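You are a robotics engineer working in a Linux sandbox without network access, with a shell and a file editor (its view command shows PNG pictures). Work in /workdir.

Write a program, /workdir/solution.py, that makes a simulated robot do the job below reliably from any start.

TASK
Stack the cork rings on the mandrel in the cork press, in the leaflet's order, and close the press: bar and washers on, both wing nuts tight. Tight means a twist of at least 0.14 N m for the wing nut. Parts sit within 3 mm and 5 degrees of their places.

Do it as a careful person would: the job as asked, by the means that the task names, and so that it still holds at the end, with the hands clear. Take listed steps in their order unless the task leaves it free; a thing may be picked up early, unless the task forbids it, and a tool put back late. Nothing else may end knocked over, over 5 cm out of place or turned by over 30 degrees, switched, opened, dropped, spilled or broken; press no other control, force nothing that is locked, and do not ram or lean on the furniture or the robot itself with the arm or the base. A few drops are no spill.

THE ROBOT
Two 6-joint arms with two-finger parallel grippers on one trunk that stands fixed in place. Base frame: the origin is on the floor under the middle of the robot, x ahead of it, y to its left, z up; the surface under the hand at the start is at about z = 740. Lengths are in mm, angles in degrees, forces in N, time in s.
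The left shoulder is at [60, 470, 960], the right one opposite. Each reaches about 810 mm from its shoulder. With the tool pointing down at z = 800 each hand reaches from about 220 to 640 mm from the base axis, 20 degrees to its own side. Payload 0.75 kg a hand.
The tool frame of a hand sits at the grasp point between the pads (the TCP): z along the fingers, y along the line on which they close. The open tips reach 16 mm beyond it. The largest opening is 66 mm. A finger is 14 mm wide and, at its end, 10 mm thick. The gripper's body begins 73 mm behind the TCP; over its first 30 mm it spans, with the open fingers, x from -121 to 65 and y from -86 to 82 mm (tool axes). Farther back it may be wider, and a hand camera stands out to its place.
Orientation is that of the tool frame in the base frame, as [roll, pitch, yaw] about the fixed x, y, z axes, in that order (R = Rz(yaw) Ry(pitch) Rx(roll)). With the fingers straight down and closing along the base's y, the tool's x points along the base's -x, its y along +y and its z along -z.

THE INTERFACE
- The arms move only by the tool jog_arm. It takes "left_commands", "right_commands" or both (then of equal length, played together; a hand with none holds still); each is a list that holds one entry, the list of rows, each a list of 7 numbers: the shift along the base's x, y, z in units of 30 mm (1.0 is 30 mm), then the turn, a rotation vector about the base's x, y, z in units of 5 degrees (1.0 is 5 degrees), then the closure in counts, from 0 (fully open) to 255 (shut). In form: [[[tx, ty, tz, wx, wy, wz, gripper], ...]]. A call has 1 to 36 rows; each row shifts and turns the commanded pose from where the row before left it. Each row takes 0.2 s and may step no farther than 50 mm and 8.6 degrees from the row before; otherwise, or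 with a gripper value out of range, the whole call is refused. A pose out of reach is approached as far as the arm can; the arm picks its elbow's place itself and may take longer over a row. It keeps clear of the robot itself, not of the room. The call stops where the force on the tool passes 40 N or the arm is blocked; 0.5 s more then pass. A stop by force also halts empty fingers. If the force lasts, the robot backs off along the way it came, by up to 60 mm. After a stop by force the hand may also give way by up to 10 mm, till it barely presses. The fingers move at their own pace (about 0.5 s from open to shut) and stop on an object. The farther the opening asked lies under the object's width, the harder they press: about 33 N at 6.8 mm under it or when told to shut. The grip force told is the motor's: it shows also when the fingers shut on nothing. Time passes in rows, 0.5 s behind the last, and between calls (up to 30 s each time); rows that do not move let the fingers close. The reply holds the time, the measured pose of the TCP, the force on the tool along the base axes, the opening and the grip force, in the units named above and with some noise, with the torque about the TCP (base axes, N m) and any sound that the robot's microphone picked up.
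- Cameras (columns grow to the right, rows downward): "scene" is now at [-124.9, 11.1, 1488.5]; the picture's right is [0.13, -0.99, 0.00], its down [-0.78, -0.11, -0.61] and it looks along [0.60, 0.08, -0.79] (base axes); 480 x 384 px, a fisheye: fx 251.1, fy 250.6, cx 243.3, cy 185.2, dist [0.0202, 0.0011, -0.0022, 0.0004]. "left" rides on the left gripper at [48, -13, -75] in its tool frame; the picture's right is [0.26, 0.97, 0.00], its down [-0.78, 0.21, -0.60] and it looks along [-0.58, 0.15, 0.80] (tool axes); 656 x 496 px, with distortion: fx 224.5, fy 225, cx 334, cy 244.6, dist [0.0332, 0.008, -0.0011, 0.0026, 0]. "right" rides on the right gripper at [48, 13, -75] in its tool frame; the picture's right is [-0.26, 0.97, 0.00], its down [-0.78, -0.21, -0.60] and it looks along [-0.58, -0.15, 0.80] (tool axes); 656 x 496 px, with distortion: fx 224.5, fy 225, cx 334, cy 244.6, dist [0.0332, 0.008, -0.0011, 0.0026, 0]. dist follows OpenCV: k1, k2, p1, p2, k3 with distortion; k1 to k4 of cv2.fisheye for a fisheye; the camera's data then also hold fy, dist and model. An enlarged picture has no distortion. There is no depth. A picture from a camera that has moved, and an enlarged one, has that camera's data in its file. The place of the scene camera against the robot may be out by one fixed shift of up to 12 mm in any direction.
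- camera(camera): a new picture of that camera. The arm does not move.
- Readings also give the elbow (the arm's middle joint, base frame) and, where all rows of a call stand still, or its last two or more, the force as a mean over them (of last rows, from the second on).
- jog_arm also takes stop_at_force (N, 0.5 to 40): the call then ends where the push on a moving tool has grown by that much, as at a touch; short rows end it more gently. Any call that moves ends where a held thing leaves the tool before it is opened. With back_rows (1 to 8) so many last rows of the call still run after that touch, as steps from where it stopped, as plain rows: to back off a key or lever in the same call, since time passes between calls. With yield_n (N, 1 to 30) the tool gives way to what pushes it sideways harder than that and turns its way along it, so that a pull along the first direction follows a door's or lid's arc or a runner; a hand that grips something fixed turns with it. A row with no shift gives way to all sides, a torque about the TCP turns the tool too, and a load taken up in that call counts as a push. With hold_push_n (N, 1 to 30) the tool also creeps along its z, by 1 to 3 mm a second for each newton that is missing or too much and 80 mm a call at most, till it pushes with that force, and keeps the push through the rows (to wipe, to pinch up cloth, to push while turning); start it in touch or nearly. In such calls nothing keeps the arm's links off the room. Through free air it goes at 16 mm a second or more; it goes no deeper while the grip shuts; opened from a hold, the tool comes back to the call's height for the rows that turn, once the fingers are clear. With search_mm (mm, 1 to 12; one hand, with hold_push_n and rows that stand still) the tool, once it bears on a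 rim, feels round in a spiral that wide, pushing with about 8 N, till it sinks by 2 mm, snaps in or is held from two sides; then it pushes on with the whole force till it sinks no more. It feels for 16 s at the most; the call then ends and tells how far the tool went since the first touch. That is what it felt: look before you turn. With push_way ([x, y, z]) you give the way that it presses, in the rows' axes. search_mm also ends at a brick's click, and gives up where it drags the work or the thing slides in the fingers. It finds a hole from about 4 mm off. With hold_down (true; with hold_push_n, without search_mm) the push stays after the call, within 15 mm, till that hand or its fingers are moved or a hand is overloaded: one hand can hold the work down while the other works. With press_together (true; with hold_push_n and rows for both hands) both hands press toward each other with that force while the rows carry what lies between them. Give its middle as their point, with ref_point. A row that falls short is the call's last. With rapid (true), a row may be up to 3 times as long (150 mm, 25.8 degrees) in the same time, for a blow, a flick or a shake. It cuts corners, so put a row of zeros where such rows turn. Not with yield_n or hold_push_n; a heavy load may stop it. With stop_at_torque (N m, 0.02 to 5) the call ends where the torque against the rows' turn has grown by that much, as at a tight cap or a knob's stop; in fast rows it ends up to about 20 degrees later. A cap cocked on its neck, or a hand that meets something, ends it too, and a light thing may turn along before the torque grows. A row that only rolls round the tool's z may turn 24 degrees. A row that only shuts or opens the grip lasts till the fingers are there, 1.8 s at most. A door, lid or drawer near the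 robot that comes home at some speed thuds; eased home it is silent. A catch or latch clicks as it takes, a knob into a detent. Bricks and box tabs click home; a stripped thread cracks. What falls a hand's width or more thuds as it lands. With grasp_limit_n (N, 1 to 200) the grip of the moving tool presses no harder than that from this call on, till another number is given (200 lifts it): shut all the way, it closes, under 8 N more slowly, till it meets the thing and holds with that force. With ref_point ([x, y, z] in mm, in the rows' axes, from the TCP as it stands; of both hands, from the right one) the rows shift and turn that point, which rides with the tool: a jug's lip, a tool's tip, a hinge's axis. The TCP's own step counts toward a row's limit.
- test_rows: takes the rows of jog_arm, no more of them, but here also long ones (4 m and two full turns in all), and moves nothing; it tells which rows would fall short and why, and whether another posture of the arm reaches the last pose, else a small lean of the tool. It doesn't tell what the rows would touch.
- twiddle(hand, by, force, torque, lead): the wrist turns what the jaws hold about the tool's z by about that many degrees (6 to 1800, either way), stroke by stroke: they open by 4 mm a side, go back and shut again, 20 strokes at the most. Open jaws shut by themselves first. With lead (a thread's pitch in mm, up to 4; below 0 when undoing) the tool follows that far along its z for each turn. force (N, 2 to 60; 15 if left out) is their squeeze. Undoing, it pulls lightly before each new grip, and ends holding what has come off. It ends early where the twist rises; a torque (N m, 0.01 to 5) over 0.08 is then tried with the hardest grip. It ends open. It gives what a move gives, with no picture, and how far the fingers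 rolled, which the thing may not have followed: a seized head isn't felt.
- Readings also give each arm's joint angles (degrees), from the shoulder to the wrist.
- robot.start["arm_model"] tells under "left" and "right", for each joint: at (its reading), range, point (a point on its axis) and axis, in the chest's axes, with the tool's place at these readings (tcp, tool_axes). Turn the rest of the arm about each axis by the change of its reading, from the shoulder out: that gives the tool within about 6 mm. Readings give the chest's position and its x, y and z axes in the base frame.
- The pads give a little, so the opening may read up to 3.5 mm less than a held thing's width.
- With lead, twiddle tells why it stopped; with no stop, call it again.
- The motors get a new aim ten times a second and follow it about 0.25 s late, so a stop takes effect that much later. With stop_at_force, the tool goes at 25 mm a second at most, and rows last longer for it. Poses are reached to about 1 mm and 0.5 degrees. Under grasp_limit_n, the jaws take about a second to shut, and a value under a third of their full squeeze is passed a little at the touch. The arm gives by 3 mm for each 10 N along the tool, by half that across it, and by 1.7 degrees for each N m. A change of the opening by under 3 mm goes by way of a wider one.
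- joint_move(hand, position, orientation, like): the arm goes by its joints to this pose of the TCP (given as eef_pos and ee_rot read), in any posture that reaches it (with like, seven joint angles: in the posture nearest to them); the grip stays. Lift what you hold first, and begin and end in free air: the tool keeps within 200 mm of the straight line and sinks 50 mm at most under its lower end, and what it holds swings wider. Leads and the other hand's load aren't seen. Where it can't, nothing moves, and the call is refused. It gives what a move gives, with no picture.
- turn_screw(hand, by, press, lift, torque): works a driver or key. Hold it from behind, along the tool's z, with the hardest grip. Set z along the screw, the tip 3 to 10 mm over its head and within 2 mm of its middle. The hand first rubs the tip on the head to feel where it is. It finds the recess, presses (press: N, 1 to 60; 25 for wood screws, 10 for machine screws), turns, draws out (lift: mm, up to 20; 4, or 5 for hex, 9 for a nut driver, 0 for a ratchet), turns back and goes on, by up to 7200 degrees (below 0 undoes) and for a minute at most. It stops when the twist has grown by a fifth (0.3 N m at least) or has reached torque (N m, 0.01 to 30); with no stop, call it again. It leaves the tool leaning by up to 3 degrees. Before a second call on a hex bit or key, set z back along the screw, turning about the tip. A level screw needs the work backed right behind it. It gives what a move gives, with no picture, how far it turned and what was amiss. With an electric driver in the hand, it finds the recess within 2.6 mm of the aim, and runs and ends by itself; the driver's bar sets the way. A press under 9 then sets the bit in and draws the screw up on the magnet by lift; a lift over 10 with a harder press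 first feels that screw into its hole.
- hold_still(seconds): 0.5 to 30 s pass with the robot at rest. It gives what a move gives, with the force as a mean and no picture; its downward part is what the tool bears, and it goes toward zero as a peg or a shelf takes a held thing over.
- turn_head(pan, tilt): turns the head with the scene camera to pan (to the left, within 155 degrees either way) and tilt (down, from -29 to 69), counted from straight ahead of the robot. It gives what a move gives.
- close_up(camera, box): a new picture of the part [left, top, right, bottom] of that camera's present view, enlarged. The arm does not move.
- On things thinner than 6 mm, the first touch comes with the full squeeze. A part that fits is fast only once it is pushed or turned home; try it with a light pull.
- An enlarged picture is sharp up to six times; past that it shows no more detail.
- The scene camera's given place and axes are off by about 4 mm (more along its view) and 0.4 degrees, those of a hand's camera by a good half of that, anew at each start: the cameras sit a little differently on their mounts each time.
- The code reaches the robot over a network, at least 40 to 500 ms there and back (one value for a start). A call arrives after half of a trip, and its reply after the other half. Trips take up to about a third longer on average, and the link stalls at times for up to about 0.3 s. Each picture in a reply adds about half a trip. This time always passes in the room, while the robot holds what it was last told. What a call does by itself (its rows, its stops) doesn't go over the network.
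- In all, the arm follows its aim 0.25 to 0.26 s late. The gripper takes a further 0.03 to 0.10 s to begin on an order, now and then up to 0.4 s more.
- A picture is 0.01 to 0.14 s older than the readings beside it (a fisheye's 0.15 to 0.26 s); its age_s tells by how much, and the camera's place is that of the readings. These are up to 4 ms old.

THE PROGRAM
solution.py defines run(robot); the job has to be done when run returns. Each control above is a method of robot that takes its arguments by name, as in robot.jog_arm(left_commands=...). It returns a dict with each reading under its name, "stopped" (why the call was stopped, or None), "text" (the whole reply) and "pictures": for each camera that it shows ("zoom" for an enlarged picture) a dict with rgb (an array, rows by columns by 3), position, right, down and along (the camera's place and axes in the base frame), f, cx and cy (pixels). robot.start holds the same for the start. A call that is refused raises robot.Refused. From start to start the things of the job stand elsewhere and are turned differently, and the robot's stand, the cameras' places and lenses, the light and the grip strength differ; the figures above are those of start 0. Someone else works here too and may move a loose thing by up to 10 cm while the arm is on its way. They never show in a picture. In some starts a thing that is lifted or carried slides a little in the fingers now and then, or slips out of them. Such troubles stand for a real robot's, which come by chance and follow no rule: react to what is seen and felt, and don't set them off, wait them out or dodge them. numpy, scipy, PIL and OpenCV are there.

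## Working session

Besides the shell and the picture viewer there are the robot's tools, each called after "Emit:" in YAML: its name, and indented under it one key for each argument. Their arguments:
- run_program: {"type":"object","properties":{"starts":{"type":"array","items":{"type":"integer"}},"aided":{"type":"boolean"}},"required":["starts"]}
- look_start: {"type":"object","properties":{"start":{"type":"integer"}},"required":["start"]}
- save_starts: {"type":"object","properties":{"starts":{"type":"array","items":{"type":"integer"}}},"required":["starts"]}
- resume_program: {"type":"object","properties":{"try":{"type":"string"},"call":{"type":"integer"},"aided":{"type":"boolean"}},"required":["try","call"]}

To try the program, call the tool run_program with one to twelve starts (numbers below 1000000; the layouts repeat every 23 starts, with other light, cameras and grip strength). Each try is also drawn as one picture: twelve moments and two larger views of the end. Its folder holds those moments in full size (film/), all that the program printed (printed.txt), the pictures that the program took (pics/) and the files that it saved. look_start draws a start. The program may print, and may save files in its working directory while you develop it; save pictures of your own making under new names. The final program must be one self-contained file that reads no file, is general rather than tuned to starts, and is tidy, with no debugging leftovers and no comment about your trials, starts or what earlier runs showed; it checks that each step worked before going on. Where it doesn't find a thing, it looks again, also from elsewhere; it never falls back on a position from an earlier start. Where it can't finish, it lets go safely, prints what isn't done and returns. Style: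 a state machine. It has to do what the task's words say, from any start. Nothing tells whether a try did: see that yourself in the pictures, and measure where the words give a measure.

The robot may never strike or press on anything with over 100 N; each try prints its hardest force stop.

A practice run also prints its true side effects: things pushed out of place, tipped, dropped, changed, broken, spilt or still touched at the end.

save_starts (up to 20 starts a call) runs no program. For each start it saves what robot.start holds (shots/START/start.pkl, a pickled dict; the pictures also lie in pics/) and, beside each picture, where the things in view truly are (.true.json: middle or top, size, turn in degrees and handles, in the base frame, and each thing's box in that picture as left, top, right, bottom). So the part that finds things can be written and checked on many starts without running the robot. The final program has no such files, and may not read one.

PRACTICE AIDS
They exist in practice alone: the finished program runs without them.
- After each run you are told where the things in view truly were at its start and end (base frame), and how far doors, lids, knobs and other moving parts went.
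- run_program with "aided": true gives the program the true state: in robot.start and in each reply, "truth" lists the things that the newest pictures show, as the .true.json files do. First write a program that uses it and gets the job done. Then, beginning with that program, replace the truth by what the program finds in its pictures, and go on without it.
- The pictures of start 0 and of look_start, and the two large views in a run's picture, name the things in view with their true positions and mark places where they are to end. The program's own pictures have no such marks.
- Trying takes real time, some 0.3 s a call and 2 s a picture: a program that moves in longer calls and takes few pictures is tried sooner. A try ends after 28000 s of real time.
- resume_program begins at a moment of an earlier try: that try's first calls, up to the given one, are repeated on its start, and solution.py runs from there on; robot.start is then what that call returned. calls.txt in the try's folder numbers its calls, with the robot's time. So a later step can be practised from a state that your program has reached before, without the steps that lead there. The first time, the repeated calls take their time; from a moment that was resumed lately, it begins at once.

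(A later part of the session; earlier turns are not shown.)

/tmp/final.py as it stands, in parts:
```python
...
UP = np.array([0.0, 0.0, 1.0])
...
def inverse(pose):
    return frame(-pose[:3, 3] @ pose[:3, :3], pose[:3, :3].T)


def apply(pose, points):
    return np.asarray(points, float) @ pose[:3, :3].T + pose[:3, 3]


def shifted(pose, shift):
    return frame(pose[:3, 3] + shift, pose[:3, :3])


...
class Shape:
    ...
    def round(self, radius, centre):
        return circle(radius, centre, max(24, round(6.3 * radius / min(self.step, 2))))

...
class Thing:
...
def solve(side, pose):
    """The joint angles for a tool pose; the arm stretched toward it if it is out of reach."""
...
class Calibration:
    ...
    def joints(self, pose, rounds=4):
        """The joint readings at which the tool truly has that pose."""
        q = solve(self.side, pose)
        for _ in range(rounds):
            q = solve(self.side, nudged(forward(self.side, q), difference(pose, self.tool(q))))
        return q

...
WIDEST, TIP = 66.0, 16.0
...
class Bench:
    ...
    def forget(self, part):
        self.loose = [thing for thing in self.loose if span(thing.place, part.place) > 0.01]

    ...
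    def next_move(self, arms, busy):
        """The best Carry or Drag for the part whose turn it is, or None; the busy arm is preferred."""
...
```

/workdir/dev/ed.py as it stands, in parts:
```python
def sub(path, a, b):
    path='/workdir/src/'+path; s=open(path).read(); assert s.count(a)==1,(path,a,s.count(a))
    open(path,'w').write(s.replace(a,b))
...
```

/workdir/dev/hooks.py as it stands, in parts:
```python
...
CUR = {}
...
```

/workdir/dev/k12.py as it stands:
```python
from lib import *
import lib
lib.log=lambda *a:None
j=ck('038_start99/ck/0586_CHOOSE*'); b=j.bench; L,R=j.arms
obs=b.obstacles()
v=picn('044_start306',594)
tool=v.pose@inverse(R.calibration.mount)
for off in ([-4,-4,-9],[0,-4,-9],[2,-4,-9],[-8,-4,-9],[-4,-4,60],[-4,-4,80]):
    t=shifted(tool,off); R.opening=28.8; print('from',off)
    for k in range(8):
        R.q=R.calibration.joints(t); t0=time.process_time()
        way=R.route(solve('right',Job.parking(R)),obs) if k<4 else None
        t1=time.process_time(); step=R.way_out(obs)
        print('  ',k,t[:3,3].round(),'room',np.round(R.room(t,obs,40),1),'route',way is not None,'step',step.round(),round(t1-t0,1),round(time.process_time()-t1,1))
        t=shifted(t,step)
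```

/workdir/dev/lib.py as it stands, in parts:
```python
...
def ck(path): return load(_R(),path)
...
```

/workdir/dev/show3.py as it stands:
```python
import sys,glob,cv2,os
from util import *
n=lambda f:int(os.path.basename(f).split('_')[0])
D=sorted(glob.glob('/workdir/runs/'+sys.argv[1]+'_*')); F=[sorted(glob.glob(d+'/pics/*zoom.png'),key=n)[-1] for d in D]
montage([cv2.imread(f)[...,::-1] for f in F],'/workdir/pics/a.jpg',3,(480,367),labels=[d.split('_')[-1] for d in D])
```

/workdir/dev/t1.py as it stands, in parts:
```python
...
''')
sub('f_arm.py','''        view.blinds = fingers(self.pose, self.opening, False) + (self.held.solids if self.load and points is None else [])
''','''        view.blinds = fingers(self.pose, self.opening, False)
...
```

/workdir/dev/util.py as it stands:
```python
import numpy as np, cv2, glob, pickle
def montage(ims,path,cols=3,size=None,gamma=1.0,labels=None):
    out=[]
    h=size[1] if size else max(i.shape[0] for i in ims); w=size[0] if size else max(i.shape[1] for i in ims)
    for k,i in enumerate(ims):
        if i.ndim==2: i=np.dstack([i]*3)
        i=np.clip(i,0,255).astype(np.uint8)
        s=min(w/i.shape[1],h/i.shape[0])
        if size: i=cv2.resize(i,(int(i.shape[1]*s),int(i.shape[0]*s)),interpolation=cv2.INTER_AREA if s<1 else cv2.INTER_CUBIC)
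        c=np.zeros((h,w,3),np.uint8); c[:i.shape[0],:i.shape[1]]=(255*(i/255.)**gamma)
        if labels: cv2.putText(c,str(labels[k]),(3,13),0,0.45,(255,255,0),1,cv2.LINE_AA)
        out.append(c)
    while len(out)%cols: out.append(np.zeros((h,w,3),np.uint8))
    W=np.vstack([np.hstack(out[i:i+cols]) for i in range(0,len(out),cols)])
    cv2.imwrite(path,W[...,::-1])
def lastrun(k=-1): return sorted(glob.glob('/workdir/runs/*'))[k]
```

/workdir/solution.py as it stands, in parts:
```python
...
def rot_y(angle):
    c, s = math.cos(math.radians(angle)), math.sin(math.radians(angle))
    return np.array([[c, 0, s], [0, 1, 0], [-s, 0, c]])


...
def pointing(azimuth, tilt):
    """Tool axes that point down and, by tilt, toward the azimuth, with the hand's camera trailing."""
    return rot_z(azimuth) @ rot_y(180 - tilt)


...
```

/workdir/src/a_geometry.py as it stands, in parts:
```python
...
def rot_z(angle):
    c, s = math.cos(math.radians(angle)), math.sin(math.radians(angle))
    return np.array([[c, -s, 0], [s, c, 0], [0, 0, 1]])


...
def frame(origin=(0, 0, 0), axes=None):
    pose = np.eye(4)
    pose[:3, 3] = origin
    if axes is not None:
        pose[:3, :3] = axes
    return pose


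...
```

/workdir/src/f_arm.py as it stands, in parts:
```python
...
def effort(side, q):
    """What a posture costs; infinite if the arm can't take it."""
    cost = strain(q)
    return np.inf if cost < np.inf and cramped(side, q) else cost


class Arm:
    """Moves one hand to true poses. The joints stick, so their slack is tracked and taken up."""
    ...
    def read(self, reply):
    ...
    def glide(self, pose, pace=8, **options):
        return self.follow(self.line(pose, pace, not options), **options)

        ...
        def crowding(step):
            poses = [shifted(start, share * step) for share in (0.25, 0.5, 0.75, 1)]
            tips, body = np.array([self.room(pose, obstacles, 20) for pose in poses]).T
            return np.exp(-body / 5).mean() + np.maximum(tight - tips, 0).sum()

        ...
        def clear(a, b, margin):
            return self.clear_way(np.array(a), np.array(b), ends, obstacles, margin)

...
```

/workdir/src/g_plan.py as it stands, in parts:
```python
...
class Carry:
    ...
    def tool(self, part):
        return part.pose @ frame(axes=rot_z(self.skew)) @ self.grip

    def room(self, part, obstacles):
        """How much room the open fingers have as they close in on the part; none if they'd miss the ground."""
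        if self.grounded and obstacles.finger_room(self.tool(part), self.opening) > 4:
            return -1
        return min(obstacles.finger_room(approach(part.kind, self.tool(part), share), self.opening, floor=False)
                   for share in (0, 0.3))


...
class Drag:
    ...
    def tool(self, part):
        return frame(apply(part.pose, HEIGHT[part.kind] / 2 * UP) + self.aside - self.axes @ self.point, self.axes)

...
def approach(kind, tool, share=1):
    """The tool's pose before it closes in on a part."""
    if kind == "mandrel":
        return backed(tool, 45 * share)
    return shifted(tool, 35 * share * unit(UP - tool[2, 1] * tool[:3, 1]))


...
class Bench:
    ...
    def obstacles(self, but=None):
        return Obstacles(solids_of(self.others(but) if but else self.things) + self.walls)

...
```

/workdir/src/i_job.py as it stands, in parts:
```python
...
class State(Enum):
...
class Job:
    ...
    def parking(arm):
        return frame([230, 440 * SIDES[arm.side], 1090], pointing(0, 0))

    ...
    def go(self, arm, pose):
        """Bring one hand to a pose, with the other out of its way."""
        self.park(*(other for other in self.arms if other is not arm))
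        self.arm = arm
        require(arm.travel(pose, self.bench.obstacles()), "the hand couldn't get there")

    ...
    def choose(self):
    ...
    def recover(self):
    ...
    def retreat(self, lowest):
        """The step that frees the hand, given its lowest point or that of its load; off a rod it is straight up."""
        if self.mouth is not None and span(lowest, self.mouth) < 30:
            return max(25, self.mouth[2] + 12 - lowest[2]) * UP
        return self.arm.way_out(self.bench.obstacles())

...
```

View /workdir/pics/a.jpg

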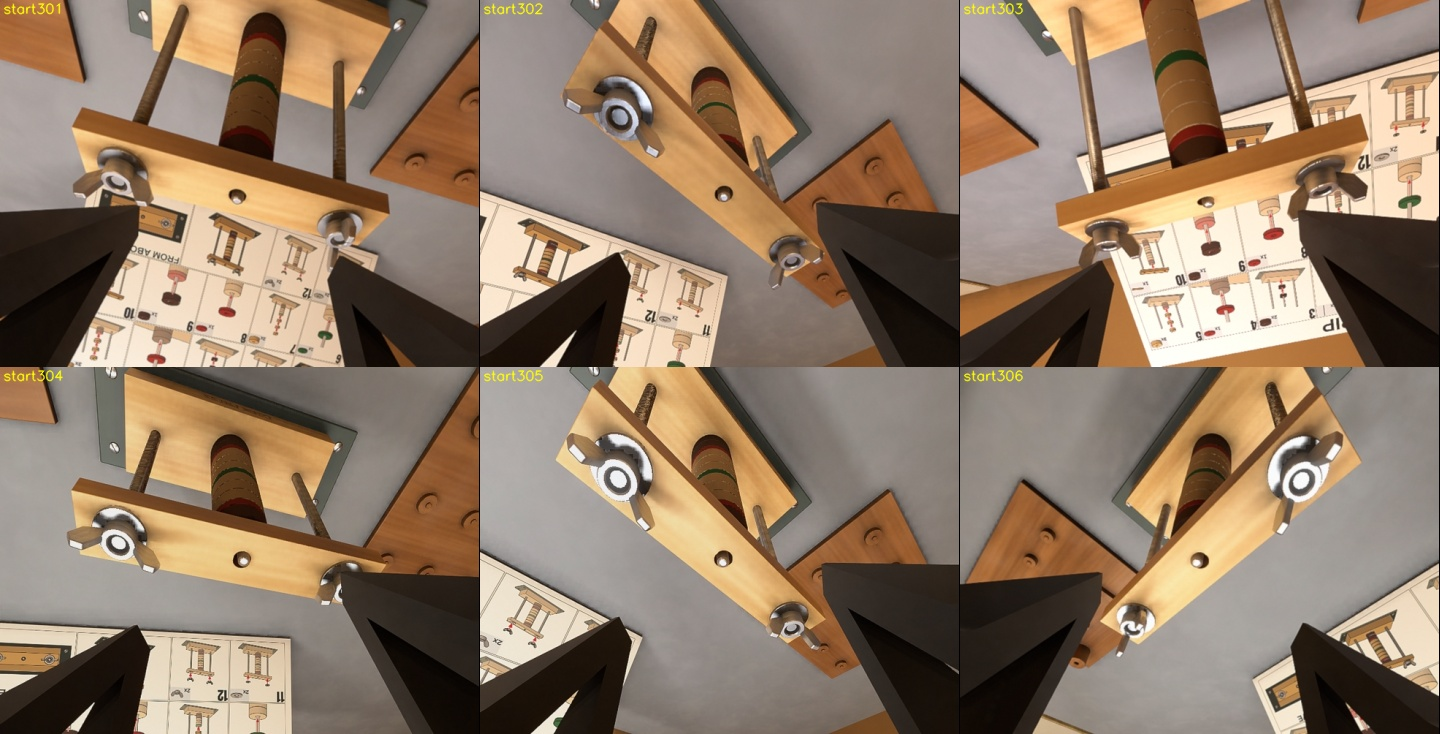

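```bash
cd /workdir/dev; export OMP_NUM_THREADS=1 OPENBLAS_NUM_THREADS=1; cat > k13.py <<'EOF'
# offline: the planner + route + retreat loop with ideal arms, for nuts and washers round the closed press
from lib import *
import lib, random
from multiprocessing import Pool
lib.log=lambda *a:None
def follow(self, postures, rest=2, touch=False, **o):
    for q in postures:
        r=self.room(self.calibration.tool(q), CUR['obs'], 20)[1]; CUR['least']=min(CUR['least'],r)
    self.q=postures[-1]; return True
Arm.follow=follow; Arm.anchor=lambda s:None
def grip(self,o,s=200): self.opening=o; return True
Arm.grip=grip
def one(a):
    dx,dy,yaw=a
    j=ck('038_start99/ck/0586_CHOOSE*'); b=j.bench; j.efforts=0; b.failures.clear()
    for arm in j.arms: arm.q=solve(arm.side,Job.parking(arm)); arm.exact=True; arm.load=None
    p=b.loose[0].place+[dx,dy,0]; b.loose=[Thing('nut',frame(p,rot_z(yaw)),0.8)]
    CUR['obs']=b.obstacles(b.loose[0]); CUR['least']=99; out=[]; t0=time.process_time()
    for k in range(4):
        try:
            j.choose(); m=j.move; b.failures[m.key]+=1; m.arm.grip(m.opening)
            tag=(m.arm.side[0],)+((m.hold.tilt,m.hold.width,m.skew,bool(m.seat.depth)) if isinstance(m,Carry) else ('drag',m.shift.round()))
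            j.go(m.arm,approach('nut',m.tool(m.part))); m.arm.glide(m.tool(m.part)); out.append((*tag,'ok',round(CUR['least'],1)))
        except Trouble as e: out.append((*tag,str(e)[9:]))
        j.resume=State.CHOOSE; j.recover()
    return a,out,round(CUR['least'],1),round(time.process_time()-t0)
if __name__=='__main__':
    with Pool(2) as p:
        for r in p.imap(one,[(0,0,77),(4,0,95),(-3,5,60),(5,-8,20)]): print(r,flush=True)
EOF
timeout 500 python3 k13.py
```

```text
((0, 0, 77), [('l', 0, 14.8, -42, True, 'ok', np.float64(6.6)), ('r', 49, 14.8, 15, True, 'ok', np.float64(5.1)), ('l', 0, 14.8, -42, True, 'ok', np.float64(5.1)), ('r', 49, 14.8, 15, True, 'ok', np.float64(5.1))], np.float64(5.1), 146)
((4, 0, 95), [('r', 0, 37.4, 0, False, 'ok', np.float64(4.1)), ('r', 0, 37.4, 0, False, 'ok', np.float64(4.1)), ('l', 0, 37.4, 0, False, 'ok', np.float64(4.1)), ('l', 0, 37.4, 0, False, 'ok', np.float64(4.1))], np.float64(4.1), 131)
((-3, 5, 60), [('l', 0, 14.8, -42, True, 'ok', np.float64(5.0)), ('l', 0, 14.8, -42, True, 'ok', np.float64(5.0)), ('r', 0, 14.8, -42, False, 'ok', np.float64(4.5)), ('r', 0, 37.4, 0, False, 'ok', np.float64(4.5))], np.float64(4.5), 121)
((5, -8, 20), [('l', 0, 14.8, 0, True, 'ok', np.float64(7.8)), ('l', 0, 14.8, 0, True, 'ok', np.float64(7.8)), ('r', 0, 14.8, 0, False, 'ok', np.float64(7.8)), ('r', 0, 14.8, 0, False, 'ok', np.float64(7.8))], np.float64(7.8), 131)
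```

```bash
cd /workdir; python3 dev/fin.py /tmp/final.py; diff dev/final_v1.py /tmp/final.py; awk 'length>120' /tmp/final.py
cd dev; export OMP_NUM_THREADS=1 OPENBLAS_NUM_THREADS=1; cat > k14.py <<'EOF'
# offline: what the retreat does at planned grasps (with and without load) in earlier checkpoints
from lib import *
import lib, random
lib.log=lambda *a:None
F=sorted(glob.glob('/workdir/runs/04[12]_*/ck/*CHOOSE*')); random.seed(1); random.shuffle(F); n=Counter(); t0=time.time()
for f in F:
    if time.time()-t0>100: break
    j=ck(f.split('runs/')[1]); b=j.bench
    if len(b.placed)==18 or not b.candidates: continue
    m=b.next_move(j.arms,j.arm)
    if not isinstance(m,Carry): continue
    a=j.arm=m.arm; tool=m.tool(m.part)
    for load in (0,1):
        a.q=a.calibration.joints(shifted(tool,25*load*UP)); a.opening=m.hold.width if load else m.opening
        a.load=Thing(m.part.kind,inverse(m.grip)) if load else None
        if load: b.forget(m.part)
        s=j.retreat(apply(a.pose,TIP*UP)); up=np.allclose(s[:2],0); n[m.part.kind,load,up]+=1
        if not up: print(f[14:],m.part.kind,m.hold.tilt,load,s.round(),np.round(a.room(a.pose,b.obstacles(),20),1),np.round(a.room(shifted(a.pose,25*UP),b.obstacles(),20),1),np.round(a.room(shifted(a.pose,s),b.obstacles(),20),1))
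print(n)
EOF
python3 k14.py
```

```text
unused var higher in grip
unused var part in levels
long 1445 121 return min((step for step in steps if effort(self.side, self
2829 lines
1414a1415,1420
>     def room(self, tool, obstacles, enough):
>         """The room that the fingers with their load would have in that pose, and that of the hand's body."""
>         load = Thing(self.load.kind, tool @ self.load.pose).solids if self.load else []
>         tips, body = obstacles.room(self.side, tool, self.opening, enough)
>         return min([tips, *(obstacles.gap(solid, enough) for solid in load)]), body
> 
1422,1425c1428
<             load = Thing(self.load.kind, tool @ self.load.pose).solids if self.load else []
<             if (min(*obstacles.room(self.side, tool, self.opening, margin),
<                     *(obstacles.gap(solid, margin) for solid in load)) < need
<                     or cramped(self.side, q, min(need + 2, 8))):
---
>             if min(self.room(tool, obstacles, margin)) < need or cramped(self.side, q, min(need + 2, 8)):
1428a1432,1447
>     def way_out(self, obstacles, length=25):
>         """A short step toward free air: straight up or, if the hand's body lacks room there, the roomiest way."""
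>         start = self.pose
>         tight = min(self.room(start, obstacles, 20)[0], 4) - 1
> 
>         def crowding(step):
>             poses = [shifted(start, share * step) for share in (0.25, 0.5, 0.75, 1)]
>             tips, body = np.array([self.room(pose, obstacles, 20) for pose in poses]).T
>             return np.exp(-body / 5).mean() + np.maximum(tight - tips, 0).sum()
> 
>         if crowding(length * UP) < 0.15:
>             return length * UP
>         steps = [length * pointing(way, 180 - lean)[:, 2] for way in range(0, 360, 30) for lean in (30, 60, 85)]
>         return min((step for step in steps if effort(self.side, self.calibration.joints(shifted(start, step))) < np.inf),
>                    key=lambda step: crowding(step) - 0.1 * step[2] / length, default=length * UP)
> 
2019a2039
>                         or obstacles.body_room(arm.side, shifted(tool, 35 * UP), 4) < 4
2262c2282
< PATIENCE = 30   # plans and troubles for one step of the job before giving up
---
> PATIENCE = 40   # plans and troubles for one step of the job before giving up
2779,2781c2799,2800
<         if lowest[2] < 975:
<             on_rod = self.mouth is not None and span(lowest, self.mouth) < 30
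<             arm.glide(shifted(arm.pose, max(25, on_rod and self.mouth[2] + 12 - lowest[2]) * UP), 8)
---
>         if self.bench and lowest[2] < 975:
>             arm.glide(shifted(arm.pose, self.retreat(lowest)), 8)
2789a2809,2814
> 
>     def retreat(self, lowest):
>         """The step that frees the hand, given its lowest point or that of its load; off a rod it is straight up."""
>         if self.mouth is not None and span(lowest, self.mouth) < 30:
>             return max(25, self.mouth[2] + 12 - lowest[2]) * UP
>         return self.arm.way_out(self.bench.obstacles())
        return min((step for step in steps if effort(self.side, self.calibration.joints(shifted(start, step))) < np.inf),
Counter({('plain', 0, True): 18, ('plain', 1, True): 18, ('burl', 0, True): 10, ('burl', 1, True): 10, ('red', 0, True): 7, ('red', 1, True): 7, ('nut', 0, True): 6, ('nut', 1, True): 6, ('washer', 0, True): 4, ('washer', 1, True): 4, ('mandrel', 0, True): 3, ('mandrel', 1, True): 3, ('bar', 0, True): 2, ('bar', 1, True): 2, ('green', 0, True): 1, ('green', 1, True): 1})
```

```bash
cd /workdir/dev; python3 - <<'EOF'
from ed import *
sub('f_arm.py', '''        steps = [length * pointing(way, 180 - lean)[:, 2] for way in range(0, 360, 30) for lean in (30, 60, 85)]
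        return min((step for step in steps if effort(self.side, self.calibration.joints(shifted(start, step))) < np.inf),
                   key=lambda step: crowding(step) - 0.1 * step[2] / length, default=length * UP)
''', '''        steps = [length * rot_z(way) @ rot_y(lean) @ UP for way in range(0, 360, 30) for lean in (30, 60, 85)]
        steps = [step for step in steps if effort(self.side, self.calibration.joints(shifted(start, step))) < np.inf]
        return min([length * UP, *steps], key=lambda step: crowding(step) - 0.1 * step[2] / length)
''')
EOF
export OMP_NUM_THREADS=1 OPENBLAS_NUM_THREADS=1; python3 k12.py | sed -n '1,5p;37,40p'; cd ..; python3 dev/fin.py /workdir/solution.py; cp solution.py dev/final_v2.py
```

```text
from [-4, -4, -9]
   0 [290. -79. 758.] room [0.6 2.4] route True step [ -0. -22.  13.] 0.9 0.3
   1 [ 290. -100.  770.] room [ 9.1 19.3] route True step [ 0.  0. 25.] 0.6 0.0
   2 [ 290. -100.  795.] room [20.1 21.2] route True step [ 0.  0. 25.] 0.3 0.0
   3 [ 290. -100.  820.] room [22.3 10.8] route True step [ -0. -12.  22.] 0.1 0.2
from [-4, -4, 60]
   0 [290. -79. 827.] room [19.4 -7.8] route False step [ -0. -25.   2.] 5.7 0.3
   1 [ 290. -103.  829.] room [22.8 10.2] route True step [ 0.  0. 25.] 0.1 0.0
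   2 [ 290. -103.  854.] room [23.  13.9] route True step [ 0.  0. 25.] 0.1 0.0
unused var higher in grip
unused var part in levels
2829 lines
```

Emit:
run_program:
  starts: [421,415,423,424,427,428]

```text
start 421: the program ran to its end; ended at 1893 s after 1000 calls; force stops 0; side effects: none; picture: runs/045_start421/film.png
truly, at the start (base frame, mm): burl cork ring middle [351.0, 238.0, 760.0], turned -13.0 degrees; burl cork ring middle [482.0, 396.0, 746.0], turned -99.0 degrees; trim cork ring middle [561.0, -6.0, 743.0], turned -12.0 degrees; plain cork ring middle [459.0, 70.0, 746.0], turned 110.0 degrees; plain cork ring middle [281.0, 365.0, 757.0], turned 13.0 degrees; plain cork ring middle [268.0, 37.0, 746.0], turned -119.0 degrees; trim cork ring middle [564.0, 290.0, 743.0], turned -70.0 degrees; plain cork ring middle [324.0, 160.0, 754.0], turned -119.0 degrees; plain cork ring middle [312.0, 422.0, 746.0], turned -153.0 degrees; plain cork ring middle [459.0, 242.0, 751.0], turned -175.0 degrees; trim cork ring middle [421.0, 331.0, 755.0], turned -97.0 degrees; burl cork ring middle [371.0, -139.0, 750.0], turned 110.0 degrees; steel mandrel middle [423.0, -360.0, 836.0], turned 88.0 degrees; press bar middle [488.0, -125.0, 747.0], turned -148.0 degrees; wide washer middle [283.0, 87.0, 741.0], turned 171.0 degrees; wide washer middle [331.0, -146.0, 741.0], turned 22.0 degrees
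truly, at the end (base frame, mm): burl cork ring middle [375.0, -30.0, 776.0], turned -90.0 degrees; burl cork ring middle [375.0, -30.0, 789.0], turned 0.0 degrees; trim cork ring middle [374.0, -30.0, 886.0], turned 24.0 degrees; plain cork ring middle [375.0, -30.0, 820.0], turned 115.0 degrees; plain cork ring middle [375.0, -30.0, 852.0], turned -168.0 degrees; plain cork ring middle [374.0, -30.0, 877.0], turned 164.0 degrees; trim cork ring middle [375.0, -30.0, 842.0], turned -81.0 degrees; plain cork ring middle [375.0, -30.0, 833.0], turned 135.0 degrees; plain cork ring middle [375.0, -30.0, 864.0], turned -108.0 degrees; plain cork ring middle [375.0, -30.0, 808.0], turned 102.0 degrees; trim cork ring middle [375.0, -30.0, 798.0], turned 0.0 degrees; burl cork ring middle [374.0, -29.0, 896.0], turned 36.0 degrees; steel mandrel middle [375.0, -30.0, 832.0], turned -30.0 degrees; press bar middle [375.0, -30.0, 909.0], turned -90.0 degrees; wide washer middle [375.0, 28.0, 917.0], turned -151.0 degrees; wide washer middle [375.0, -88.0, 917.0], turned 20.0 degrees
The press is stacked and closed.

start 415: the program ran to its end; ended at 1540 s after 961 calls; force stops 0; side effects: none; picture: runs/045_start415/film.png
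truly, at the start (base frame, mm): burl cork ring middle [591.0, 445.0, 746.0], turned -141.0 degrees; burl cork ring middle [327.0, 75.0, 746.0], turned 105.0 degrees; trim cork ring middle [318.0, 133.0, 743.0], turned -108.0 degrees; plain cork ring middle [270.0, 236.0, 746.0], turned -123.0 degrees; plain cork ring middle [461.0, 520.0, 746.0], turned 109.0 degrees; plain cork ring middle [340.0, 275.0, 757.0], turned -125.0 degrees; trim cork ring middle [514.0, 100.0, 743.0], turned 40.0 degrees; plain cork ring middle [424.0, 126.0, 750.0], turned -13.0 degrees; plain cork ring middle [552.0, 176.0, 746.0], turned 104.0 degrees; plain cork ring middle [319.0, 469.0, 746.0], turned -150.0 degrees; trim cork ring middle [569.0, 304.0, 743.0], turned -55.0 degrees; burl cork ring middle [474.0, 390.0, 758.0], turned 86.0 degrees; press bar middle [504.0, -145.0, 752.0], turned 47.0 degrees; wide washer middle [385.0, -373.0, 746.0], turned -90.0 degrees; wide washer middle [333.0, -96.0, 741.0], turned 90.0 degrees; wing nut middle [306.0, -59.0, 749.0], turned -5.0 degrees
truly, at the end (base frame, mm): burl cork ring middle [425.0, 20.0, 776.0], turned -87.0 degrees; burl cork ring middle [425.0, 20.0, 789.0], turned 90.0 degrees; trim cork ring middle [425.0, 19.0, 886.0], turned -37.0 degrees; plain cork ring middle [425.0, 20.0, 833.0], turned -37.0 degrees; plain cork ring middle [425.0, 20.0, 820.0], turned 120.0 degrees; plain cork ring middle [425.0, 19.0, 877.0], turned 89.0 degrees; trim cork ring middle [425.0, 20.0, 842.0], turned 65.0 degrees; plain cork ring middle [425.0, 20.0, 864.0], turned 6.0 degrees; plain cork ring middle [425.0, 20.0, 808.0], turned 67.0 degrees; plain cork ring middle [425.0, 20.0, 852.0], turned -125.0 degrees; trim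 cork ring middle [425.0, 20.0, 798.0], turned -99.0 degrees; burl cork ring middle [425.0, 20.0, 896.0], turned -61.0 degrees; steel mandrel middle [425.0, 20.0, 832.0], turned 0.0 degrees; press bar middle [425.0, 19.0, 909.0], turned 90.0 degrees; wide washer middle [425.0, 78.0, 917.0], turned 90.0 degrees; wide washer middle [425.0, -38.0, 917.0], turned 51.0 degrees
The press is stacked and closed.

start 423: the program ran to its end; ended at 2121 s after 1094 calls; force stops 0; side effects: none; picture: runs/045_start423/film.png
truly, at the start (base frame, mm): burl cork ring middle [347.0, 198.0, 746.0], turned -117.0 degrees; burl cork ring middle [335.0, 331.0, 746.0], turned 88.0 degrees; trim cork ring middle [322.0, -19.0, 743.0], turned 90.0 degrees; plain cork ring middle [438.0, 476.0, 746.0], turned -112.0 degrees; plain cork ring middle [561.0, 169.0, 752.0], turned -110.0 degrees; plain cork ring middle [575.0, 7.0, 746.0], turned 53.0 degrees; trim cork ring middle [475.0, 420.0, 749.0], turned 166.0 degrees; plain cork ring middle [662.0, 365.0, 746.0], turned 68.0 degrees; plain cork ring middle [386.0, -33.0, 746.0], turned 77.0 degrees; plain cork ring middle [310.0, 55.0, 746.0], turned -3.0 degrees; trim cork ring middle [626.0, 74.0, 743.0], turned 17.0 degrees; burl cork ring middle [643.0, 443.0, 746.0], turned -155.0 degrees; steel mandrel middle [541.0, -366.0, 836.0], turned 92.0 degrees; press bar middle [398.0, -368.0, 755.0], turned 157.0 degrees; wide washer middle [376.0, -109.0, 741.0], turned 110.0 degrees; wing nut middle [542.0, -90.0, 749.0], turned -60.0 degrees
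truly, at the end (base frame, mm): burl cork ring middle [475.0, 20.0, 789.0], turned -161.0 degrees; burl cork ring middle [474.0, 21.0, 896.0], turned 159.0 degrees; trim cork ring middle [475.0, 20.0, 798.0], turned 93.0 degrees; plain cork ring middle [475.0, 21.0, 864.0], turned 110.0 degrees; plain cork ring middle [475.0, 20.0, 808.0], turned -46.0 degrees; plain cork ring middle [475.0, 21.0, 877.0], turned 59.0 degrees; trim cork ring middle [475.0, 20.0, 842.0], turned 16.0 degrees; plain cork ring middle [475.0, 20.0, 833.0], turned 14.0 degrees; plain cork ring middle [475.0, 20.0, 820.0], turned 104.0 degrees; plain cork ring middle [475.0, 20.0, 852.0], turned -57.0 degrees; trim cork ring middle [475.0, 21.0, 886.0], turned -20.0 degrees; burl cork ring middle [475.0, 20.0, 776.0], turned -123.0 degrees; steel mandrel middle [475.0, 20.0, 832.0], turned 150.0 degrees; press bar middle [476.0, 21.0, 909.0], turned 90.0 degrees; wide washer middle [475.0, -38.0, 917.0], turned 170.0 degrees; wide washer middle [475.0, 79.0, 917.0], turned -131.0 degrees
The press is stacked and closed.

start 424: the program ran to its end; ended at 1589 s after 980 calls; force stops 0; side effects: none; picture: runs/045_start424/film.png
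truly, at the start (base frame, mm): burl cork ring middle [611.0, 255.0, 746.0], turned -120.0 degrees; burl cork ring middle [568.0, 340.0, 746.0], turned 71.0 degrees; trim cork ring middle [531.0, 8.0, 743.0], turned 139.0 degrees; plain cork ring middle [460.0, 169.0, 754.0], turned -18.0 degrees; plain cork ring middle [567.0, 124.0, 746.0], turned -63.0 degrees; plain cork ring middle [509.0, 419.0, 746.0], turned -83.0 degrees; trim cork ring middle [320.0, 235.0, 749.0], turned 42.0 degrees; plain cork ring middle [285.0, 306.0, 746.0], turned -18.0 degrees; plain cork ring middle [471.0, 333.0, 758.0], turned -28.0 degrees; plain cork ring middle [342.0, -98.0, 746.0], turned -95.0 degrees; trim cork ring middle [302.0, 65.0, 743.0], turned 139.0 degrees; burl cork ring middle [327.0, -13.0, 746.0], turned -159.0 degrees; steel mandrel middle [496.0, -358.0, 836.0], turned 90.0 degrees; press bar middle [498.0, -183.0, 756.0], turned -142.0 degrees; wide washer middle [290.0, -151.0, 741.0], turned -63.0 degrees; wing nut middle [279.0, -201.0, 749.0], turned 146.0 degrees
truly, at the end (base frame, mm): burl cork ring middle [425.0, -30.0, 789.0], turned -151.0 degrees; burl cork ring middle [425.0, -30.0, 896.0], turned -23.0 degrees; trim cork ring middle [425.0, -30.0, 886.0], turned 158.0 degrees; plain cork ring middle [425.0, -30.0, 833.0], turned -92.0 degrees; plain cork ring middle [425.0, -30.0, 820.0], turned -94.0 degrees; plain cork ring middle [425.0, -30.0, 852.0], turned 148.0 degrees; trim cork ring middle [425.0, -30.0, 842.0], turned 150.0 degrees; plain cork ring middle [425.0, -30.0, 877.0], turned 65.0 degrees; plain cork ring middle [425.0, -30.0, 864.0], turned 41.0 degrees; plain cork ring middle [425.0, -30.0, 808.0], turned -79.0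 degrees; trim cork ring middle [425.0, -30.0, 798.0], turned 133.0 degrees; burl cork ring middle [425.0, -30.0, 776.0], turned -158.0 degrees; steel mandrel middle [425.0, -30.0, 832.0], turned -3.0 degrees; press bar middle [425.0, -30.0, 909.0], turned -90.0 degrees; wide washer middle [425.0, -88.0, 917.0], turned 80.0 degrees; wide washer middle [426.0, 28.0, 917.0], turned -150.0 degrees
The press is stacked and closed.

start 427: the program ran to its end; ended at 1771 s after 1085 calls; force stops 0; side effects: none; picture: runs/045_start427/film.png
truly, at the start (base frame, mm): burl cork ring middle [328.0, 260.0, 746.0], turned 88.0 degrees; burl cork ring middle [475.0, 248.0, 746.0], turned -6.0 degrees; trim cork ring middle [307.0, -164.0, 743.0], turned -154.0 degrees; plain cork ring middle [528.0, 65.0, 753.0], turned 30.0 degrees; plain cork ring middle [306.0, -244.0, 746.0], turned -141.0 degrees; plain cork ring middle [512.0, -170.0, 746.0], turned -63.0 degrees; plain cork ring middle [343.0, -99.0, 746.0], turned 127.0 degrees; plain cork ring middle [279.0, 96.0, 746.0], turned -6.0 degrees; plain cork ring middle [393.0, 150.0, 754.0], turned -125.0 degrees; trim cork ring middle [574.0, 0.0, 743.0], turned -180.0 degrees; burl cork ring middle [272.0, -50.0, 746.0], turned 114.0 degrees; steel mandrel middle [433.0, -552.0, 836.0], turned 82.0 degrees; press bar middle [442.0, -376.0, 757.0], turned -126.0 degrees; wide washer middle [368.0, -497.0, 753.0], turned -169.0 degrees; wide washer middle [396.0, -554.0, 749.0], turned 177.0 degrees; wing nut middle [559.0, -570.0, 749.0], turned 74.0 degrees
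truly, at the end (base frame, mm): burl cork ring middle [424.0, -181.0, 896.0], turned 57.0 degrees; burl cork ring middle [425.0, -180.0, 789.0], turned -15.0 degrees; trim cork ring middle [425.0, -180.0, 798.0], turned -141.0 degrees; plain cork ring middle [424.0, -180.0, 877.0], turned -88.0 degrees; plain cork ring middle [425.0, -180.0, 820.0], turned -143.0 degrees; plain cork ring middle [424.0, -180.0, 852.0], turned -103.0 degrees; trim cork ring middle [424.0, -180.0, 842.0], turned -37.0 degrees; plain cork ring middle [425.0, -180.0, 808.0], turned 151.0 degrees; plain cork ring middle [425.0, -180.0, 833.0], turned -117.0 degrees; plain cork ring middle [424.0, -180.0, 864.0], turned -165.0 degrees; trim cork ring middle [424.0, -180.0, 886.0], turned -91.0 degrees; burl cork ring middle [425.0, -180.0, 776.0], turned -3.0 degrees; steel mandrel middle [425.0, -180.0, 832.0], turned -177.0 degrees; press bar middle [425.0, -180.0, 909.0], turned -90.0 degrees; wide washer middle [425.0, -238.0, 917.0], turned 67.0 degrees; wide washer middle [425.0, -122.0, 917.0], turned -89.0 degrees
The press is stacked and closed.

start 428: the program ran to its end; ended at 1712 s after 991 calls; force stops 0; side effects: none; picture: runs/045_start428/film.png
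truly, at the start (base frame, mm): burl cork ring middle [290.0, 121.0, 746.0], turned -67.0 degrees; burl cork ring middle [284.0, 179.0, 746.0], turned -151.0 degrees; trim cork ring middle [426.0, 316.0, 756.0], turned -87.0 degrees; plain cork ring middle [376.0, -75.0, 749.0], turned -81.0 degrees; plain cork ring middle [497.0, 289.0, 758.0], turned -168.0 degrees; plain cork ring middle [371.0, 74.0, 746.0], turned 62.0 degrees; trim cork ring middle [585.0, 209.0, 743.0], turned -64.0 degrees; plain cork ring middle [378.0, 406.0, 746.0], turned -166.0 degrees; plain cork ring middle [659.0, 342.0, 746.0], turned -62.0 degrees; plain cork ring middle [301.0, 32.0, 746.0], turned -163.0 degrees; trim cork ring middle [274.0, 270.0, 743.0], turned -9.0 degrees; burl cork ring middle [550.0, 97.0, 746.0], turned 4.0 degrees; steel mandrel middle [503.0, -411.0, 836.0], turned 95.0 degrees; press bar middle [500.0, -276.0, 755.0], turned -115.0 degrees; wide washer middle [327.0, -32.0, 741.0], turned 117.0 degrees; wide washer middle [428.0, -144.0, 743.0], turned -61.0 degrees
truly, at the end (base frame, mm): burl cork ring middle [425.0, -30.0, 789.0], turned -153.0 degrees; burl cork ring middle [425.0, -30.0, 776.0], turned 115.0 degrees; trim cork ring middle [425.0, -30.0, 798.0], turned 27.0 degrees; plain cork ring middle [425.0, -30.0, 820.0], turned -80.0 degrees; plain cork ring middle [425.0, -30.0, 833.0], turned 70.0 degrees; plain cork ring middle [425.0, -30.0, 877.0], turned -30.0 degrees; trim cork ring middle [425.0, -30.0, 842.0], turned -170.0 degrees; plain cork ring middle [425.0, -30.0, 864.0], turned -128.0 degrees; plain cork ring middle [425.0, -30.0, 852.0], turned -115.0 degrees; plain cork ring middle [425.0, -30.0, 808.0], turned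 -163.0 degrees; trim cork ring middle [425.0, -30.0, 886.0], turned 77.0 degrees; burl cork ring middle [425.0, -30.0, 896.0], turned -22.0 degrees; steel mandrel middle [425.0, -30.0, 832.0], turned 172.0 degrees; press bar middle [425.0, -29.0, 909.0], turned -90.0 degrees; wide washer middle [425.0, -88.0, 917.0], turned 160.0 degrees; wide washer middle [425.0, 28.0, 917.0], turned -62.0 degrees
The press is stacked and closed.
```

```bash
cd /workdir; cat > dev/slow.py <<'EOF'
import sys,glob
for d in sorted(glob.glob(f'/workdir/runs/{sys.argv[1]}_*')):
    L=[l.split() for l in open(d+'/calls.txt')]
    t0=0; big=[]
    for l in L:
        t=float(l[1])
        if t-t0>14: big.append(f'{l[0]}:{t-t0:.0f}')
        t0=t
    print(d[-8:],len(L),'anchors',sum(l[3]=='joint_move' for l in L),'slow',' '.join(big),'|',open(d+'/printed.txt').read().strip())
EOF
python3 dev/slow.py 045; cd dev; python3 show3.py 045
```

```text
start415 961 anchors 12 slow 14:29 | The press is stacked and closed.
start421 1000 anchors 12 slow 14:31 | The press is stacked and closed.
start423 1094 anchors 12 slow 14:28 380:14 | The press is stacked and closed.
start424 980 anchors 12 slow 14:31 | The press is stacked and closed.
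start427 1085 anchors 13 slow 14:29 500:24 | The press is stacked and closed.
start428 991 anchors 11 slow 14:28 264:14 277:21 | The press is stacked and closed.
```

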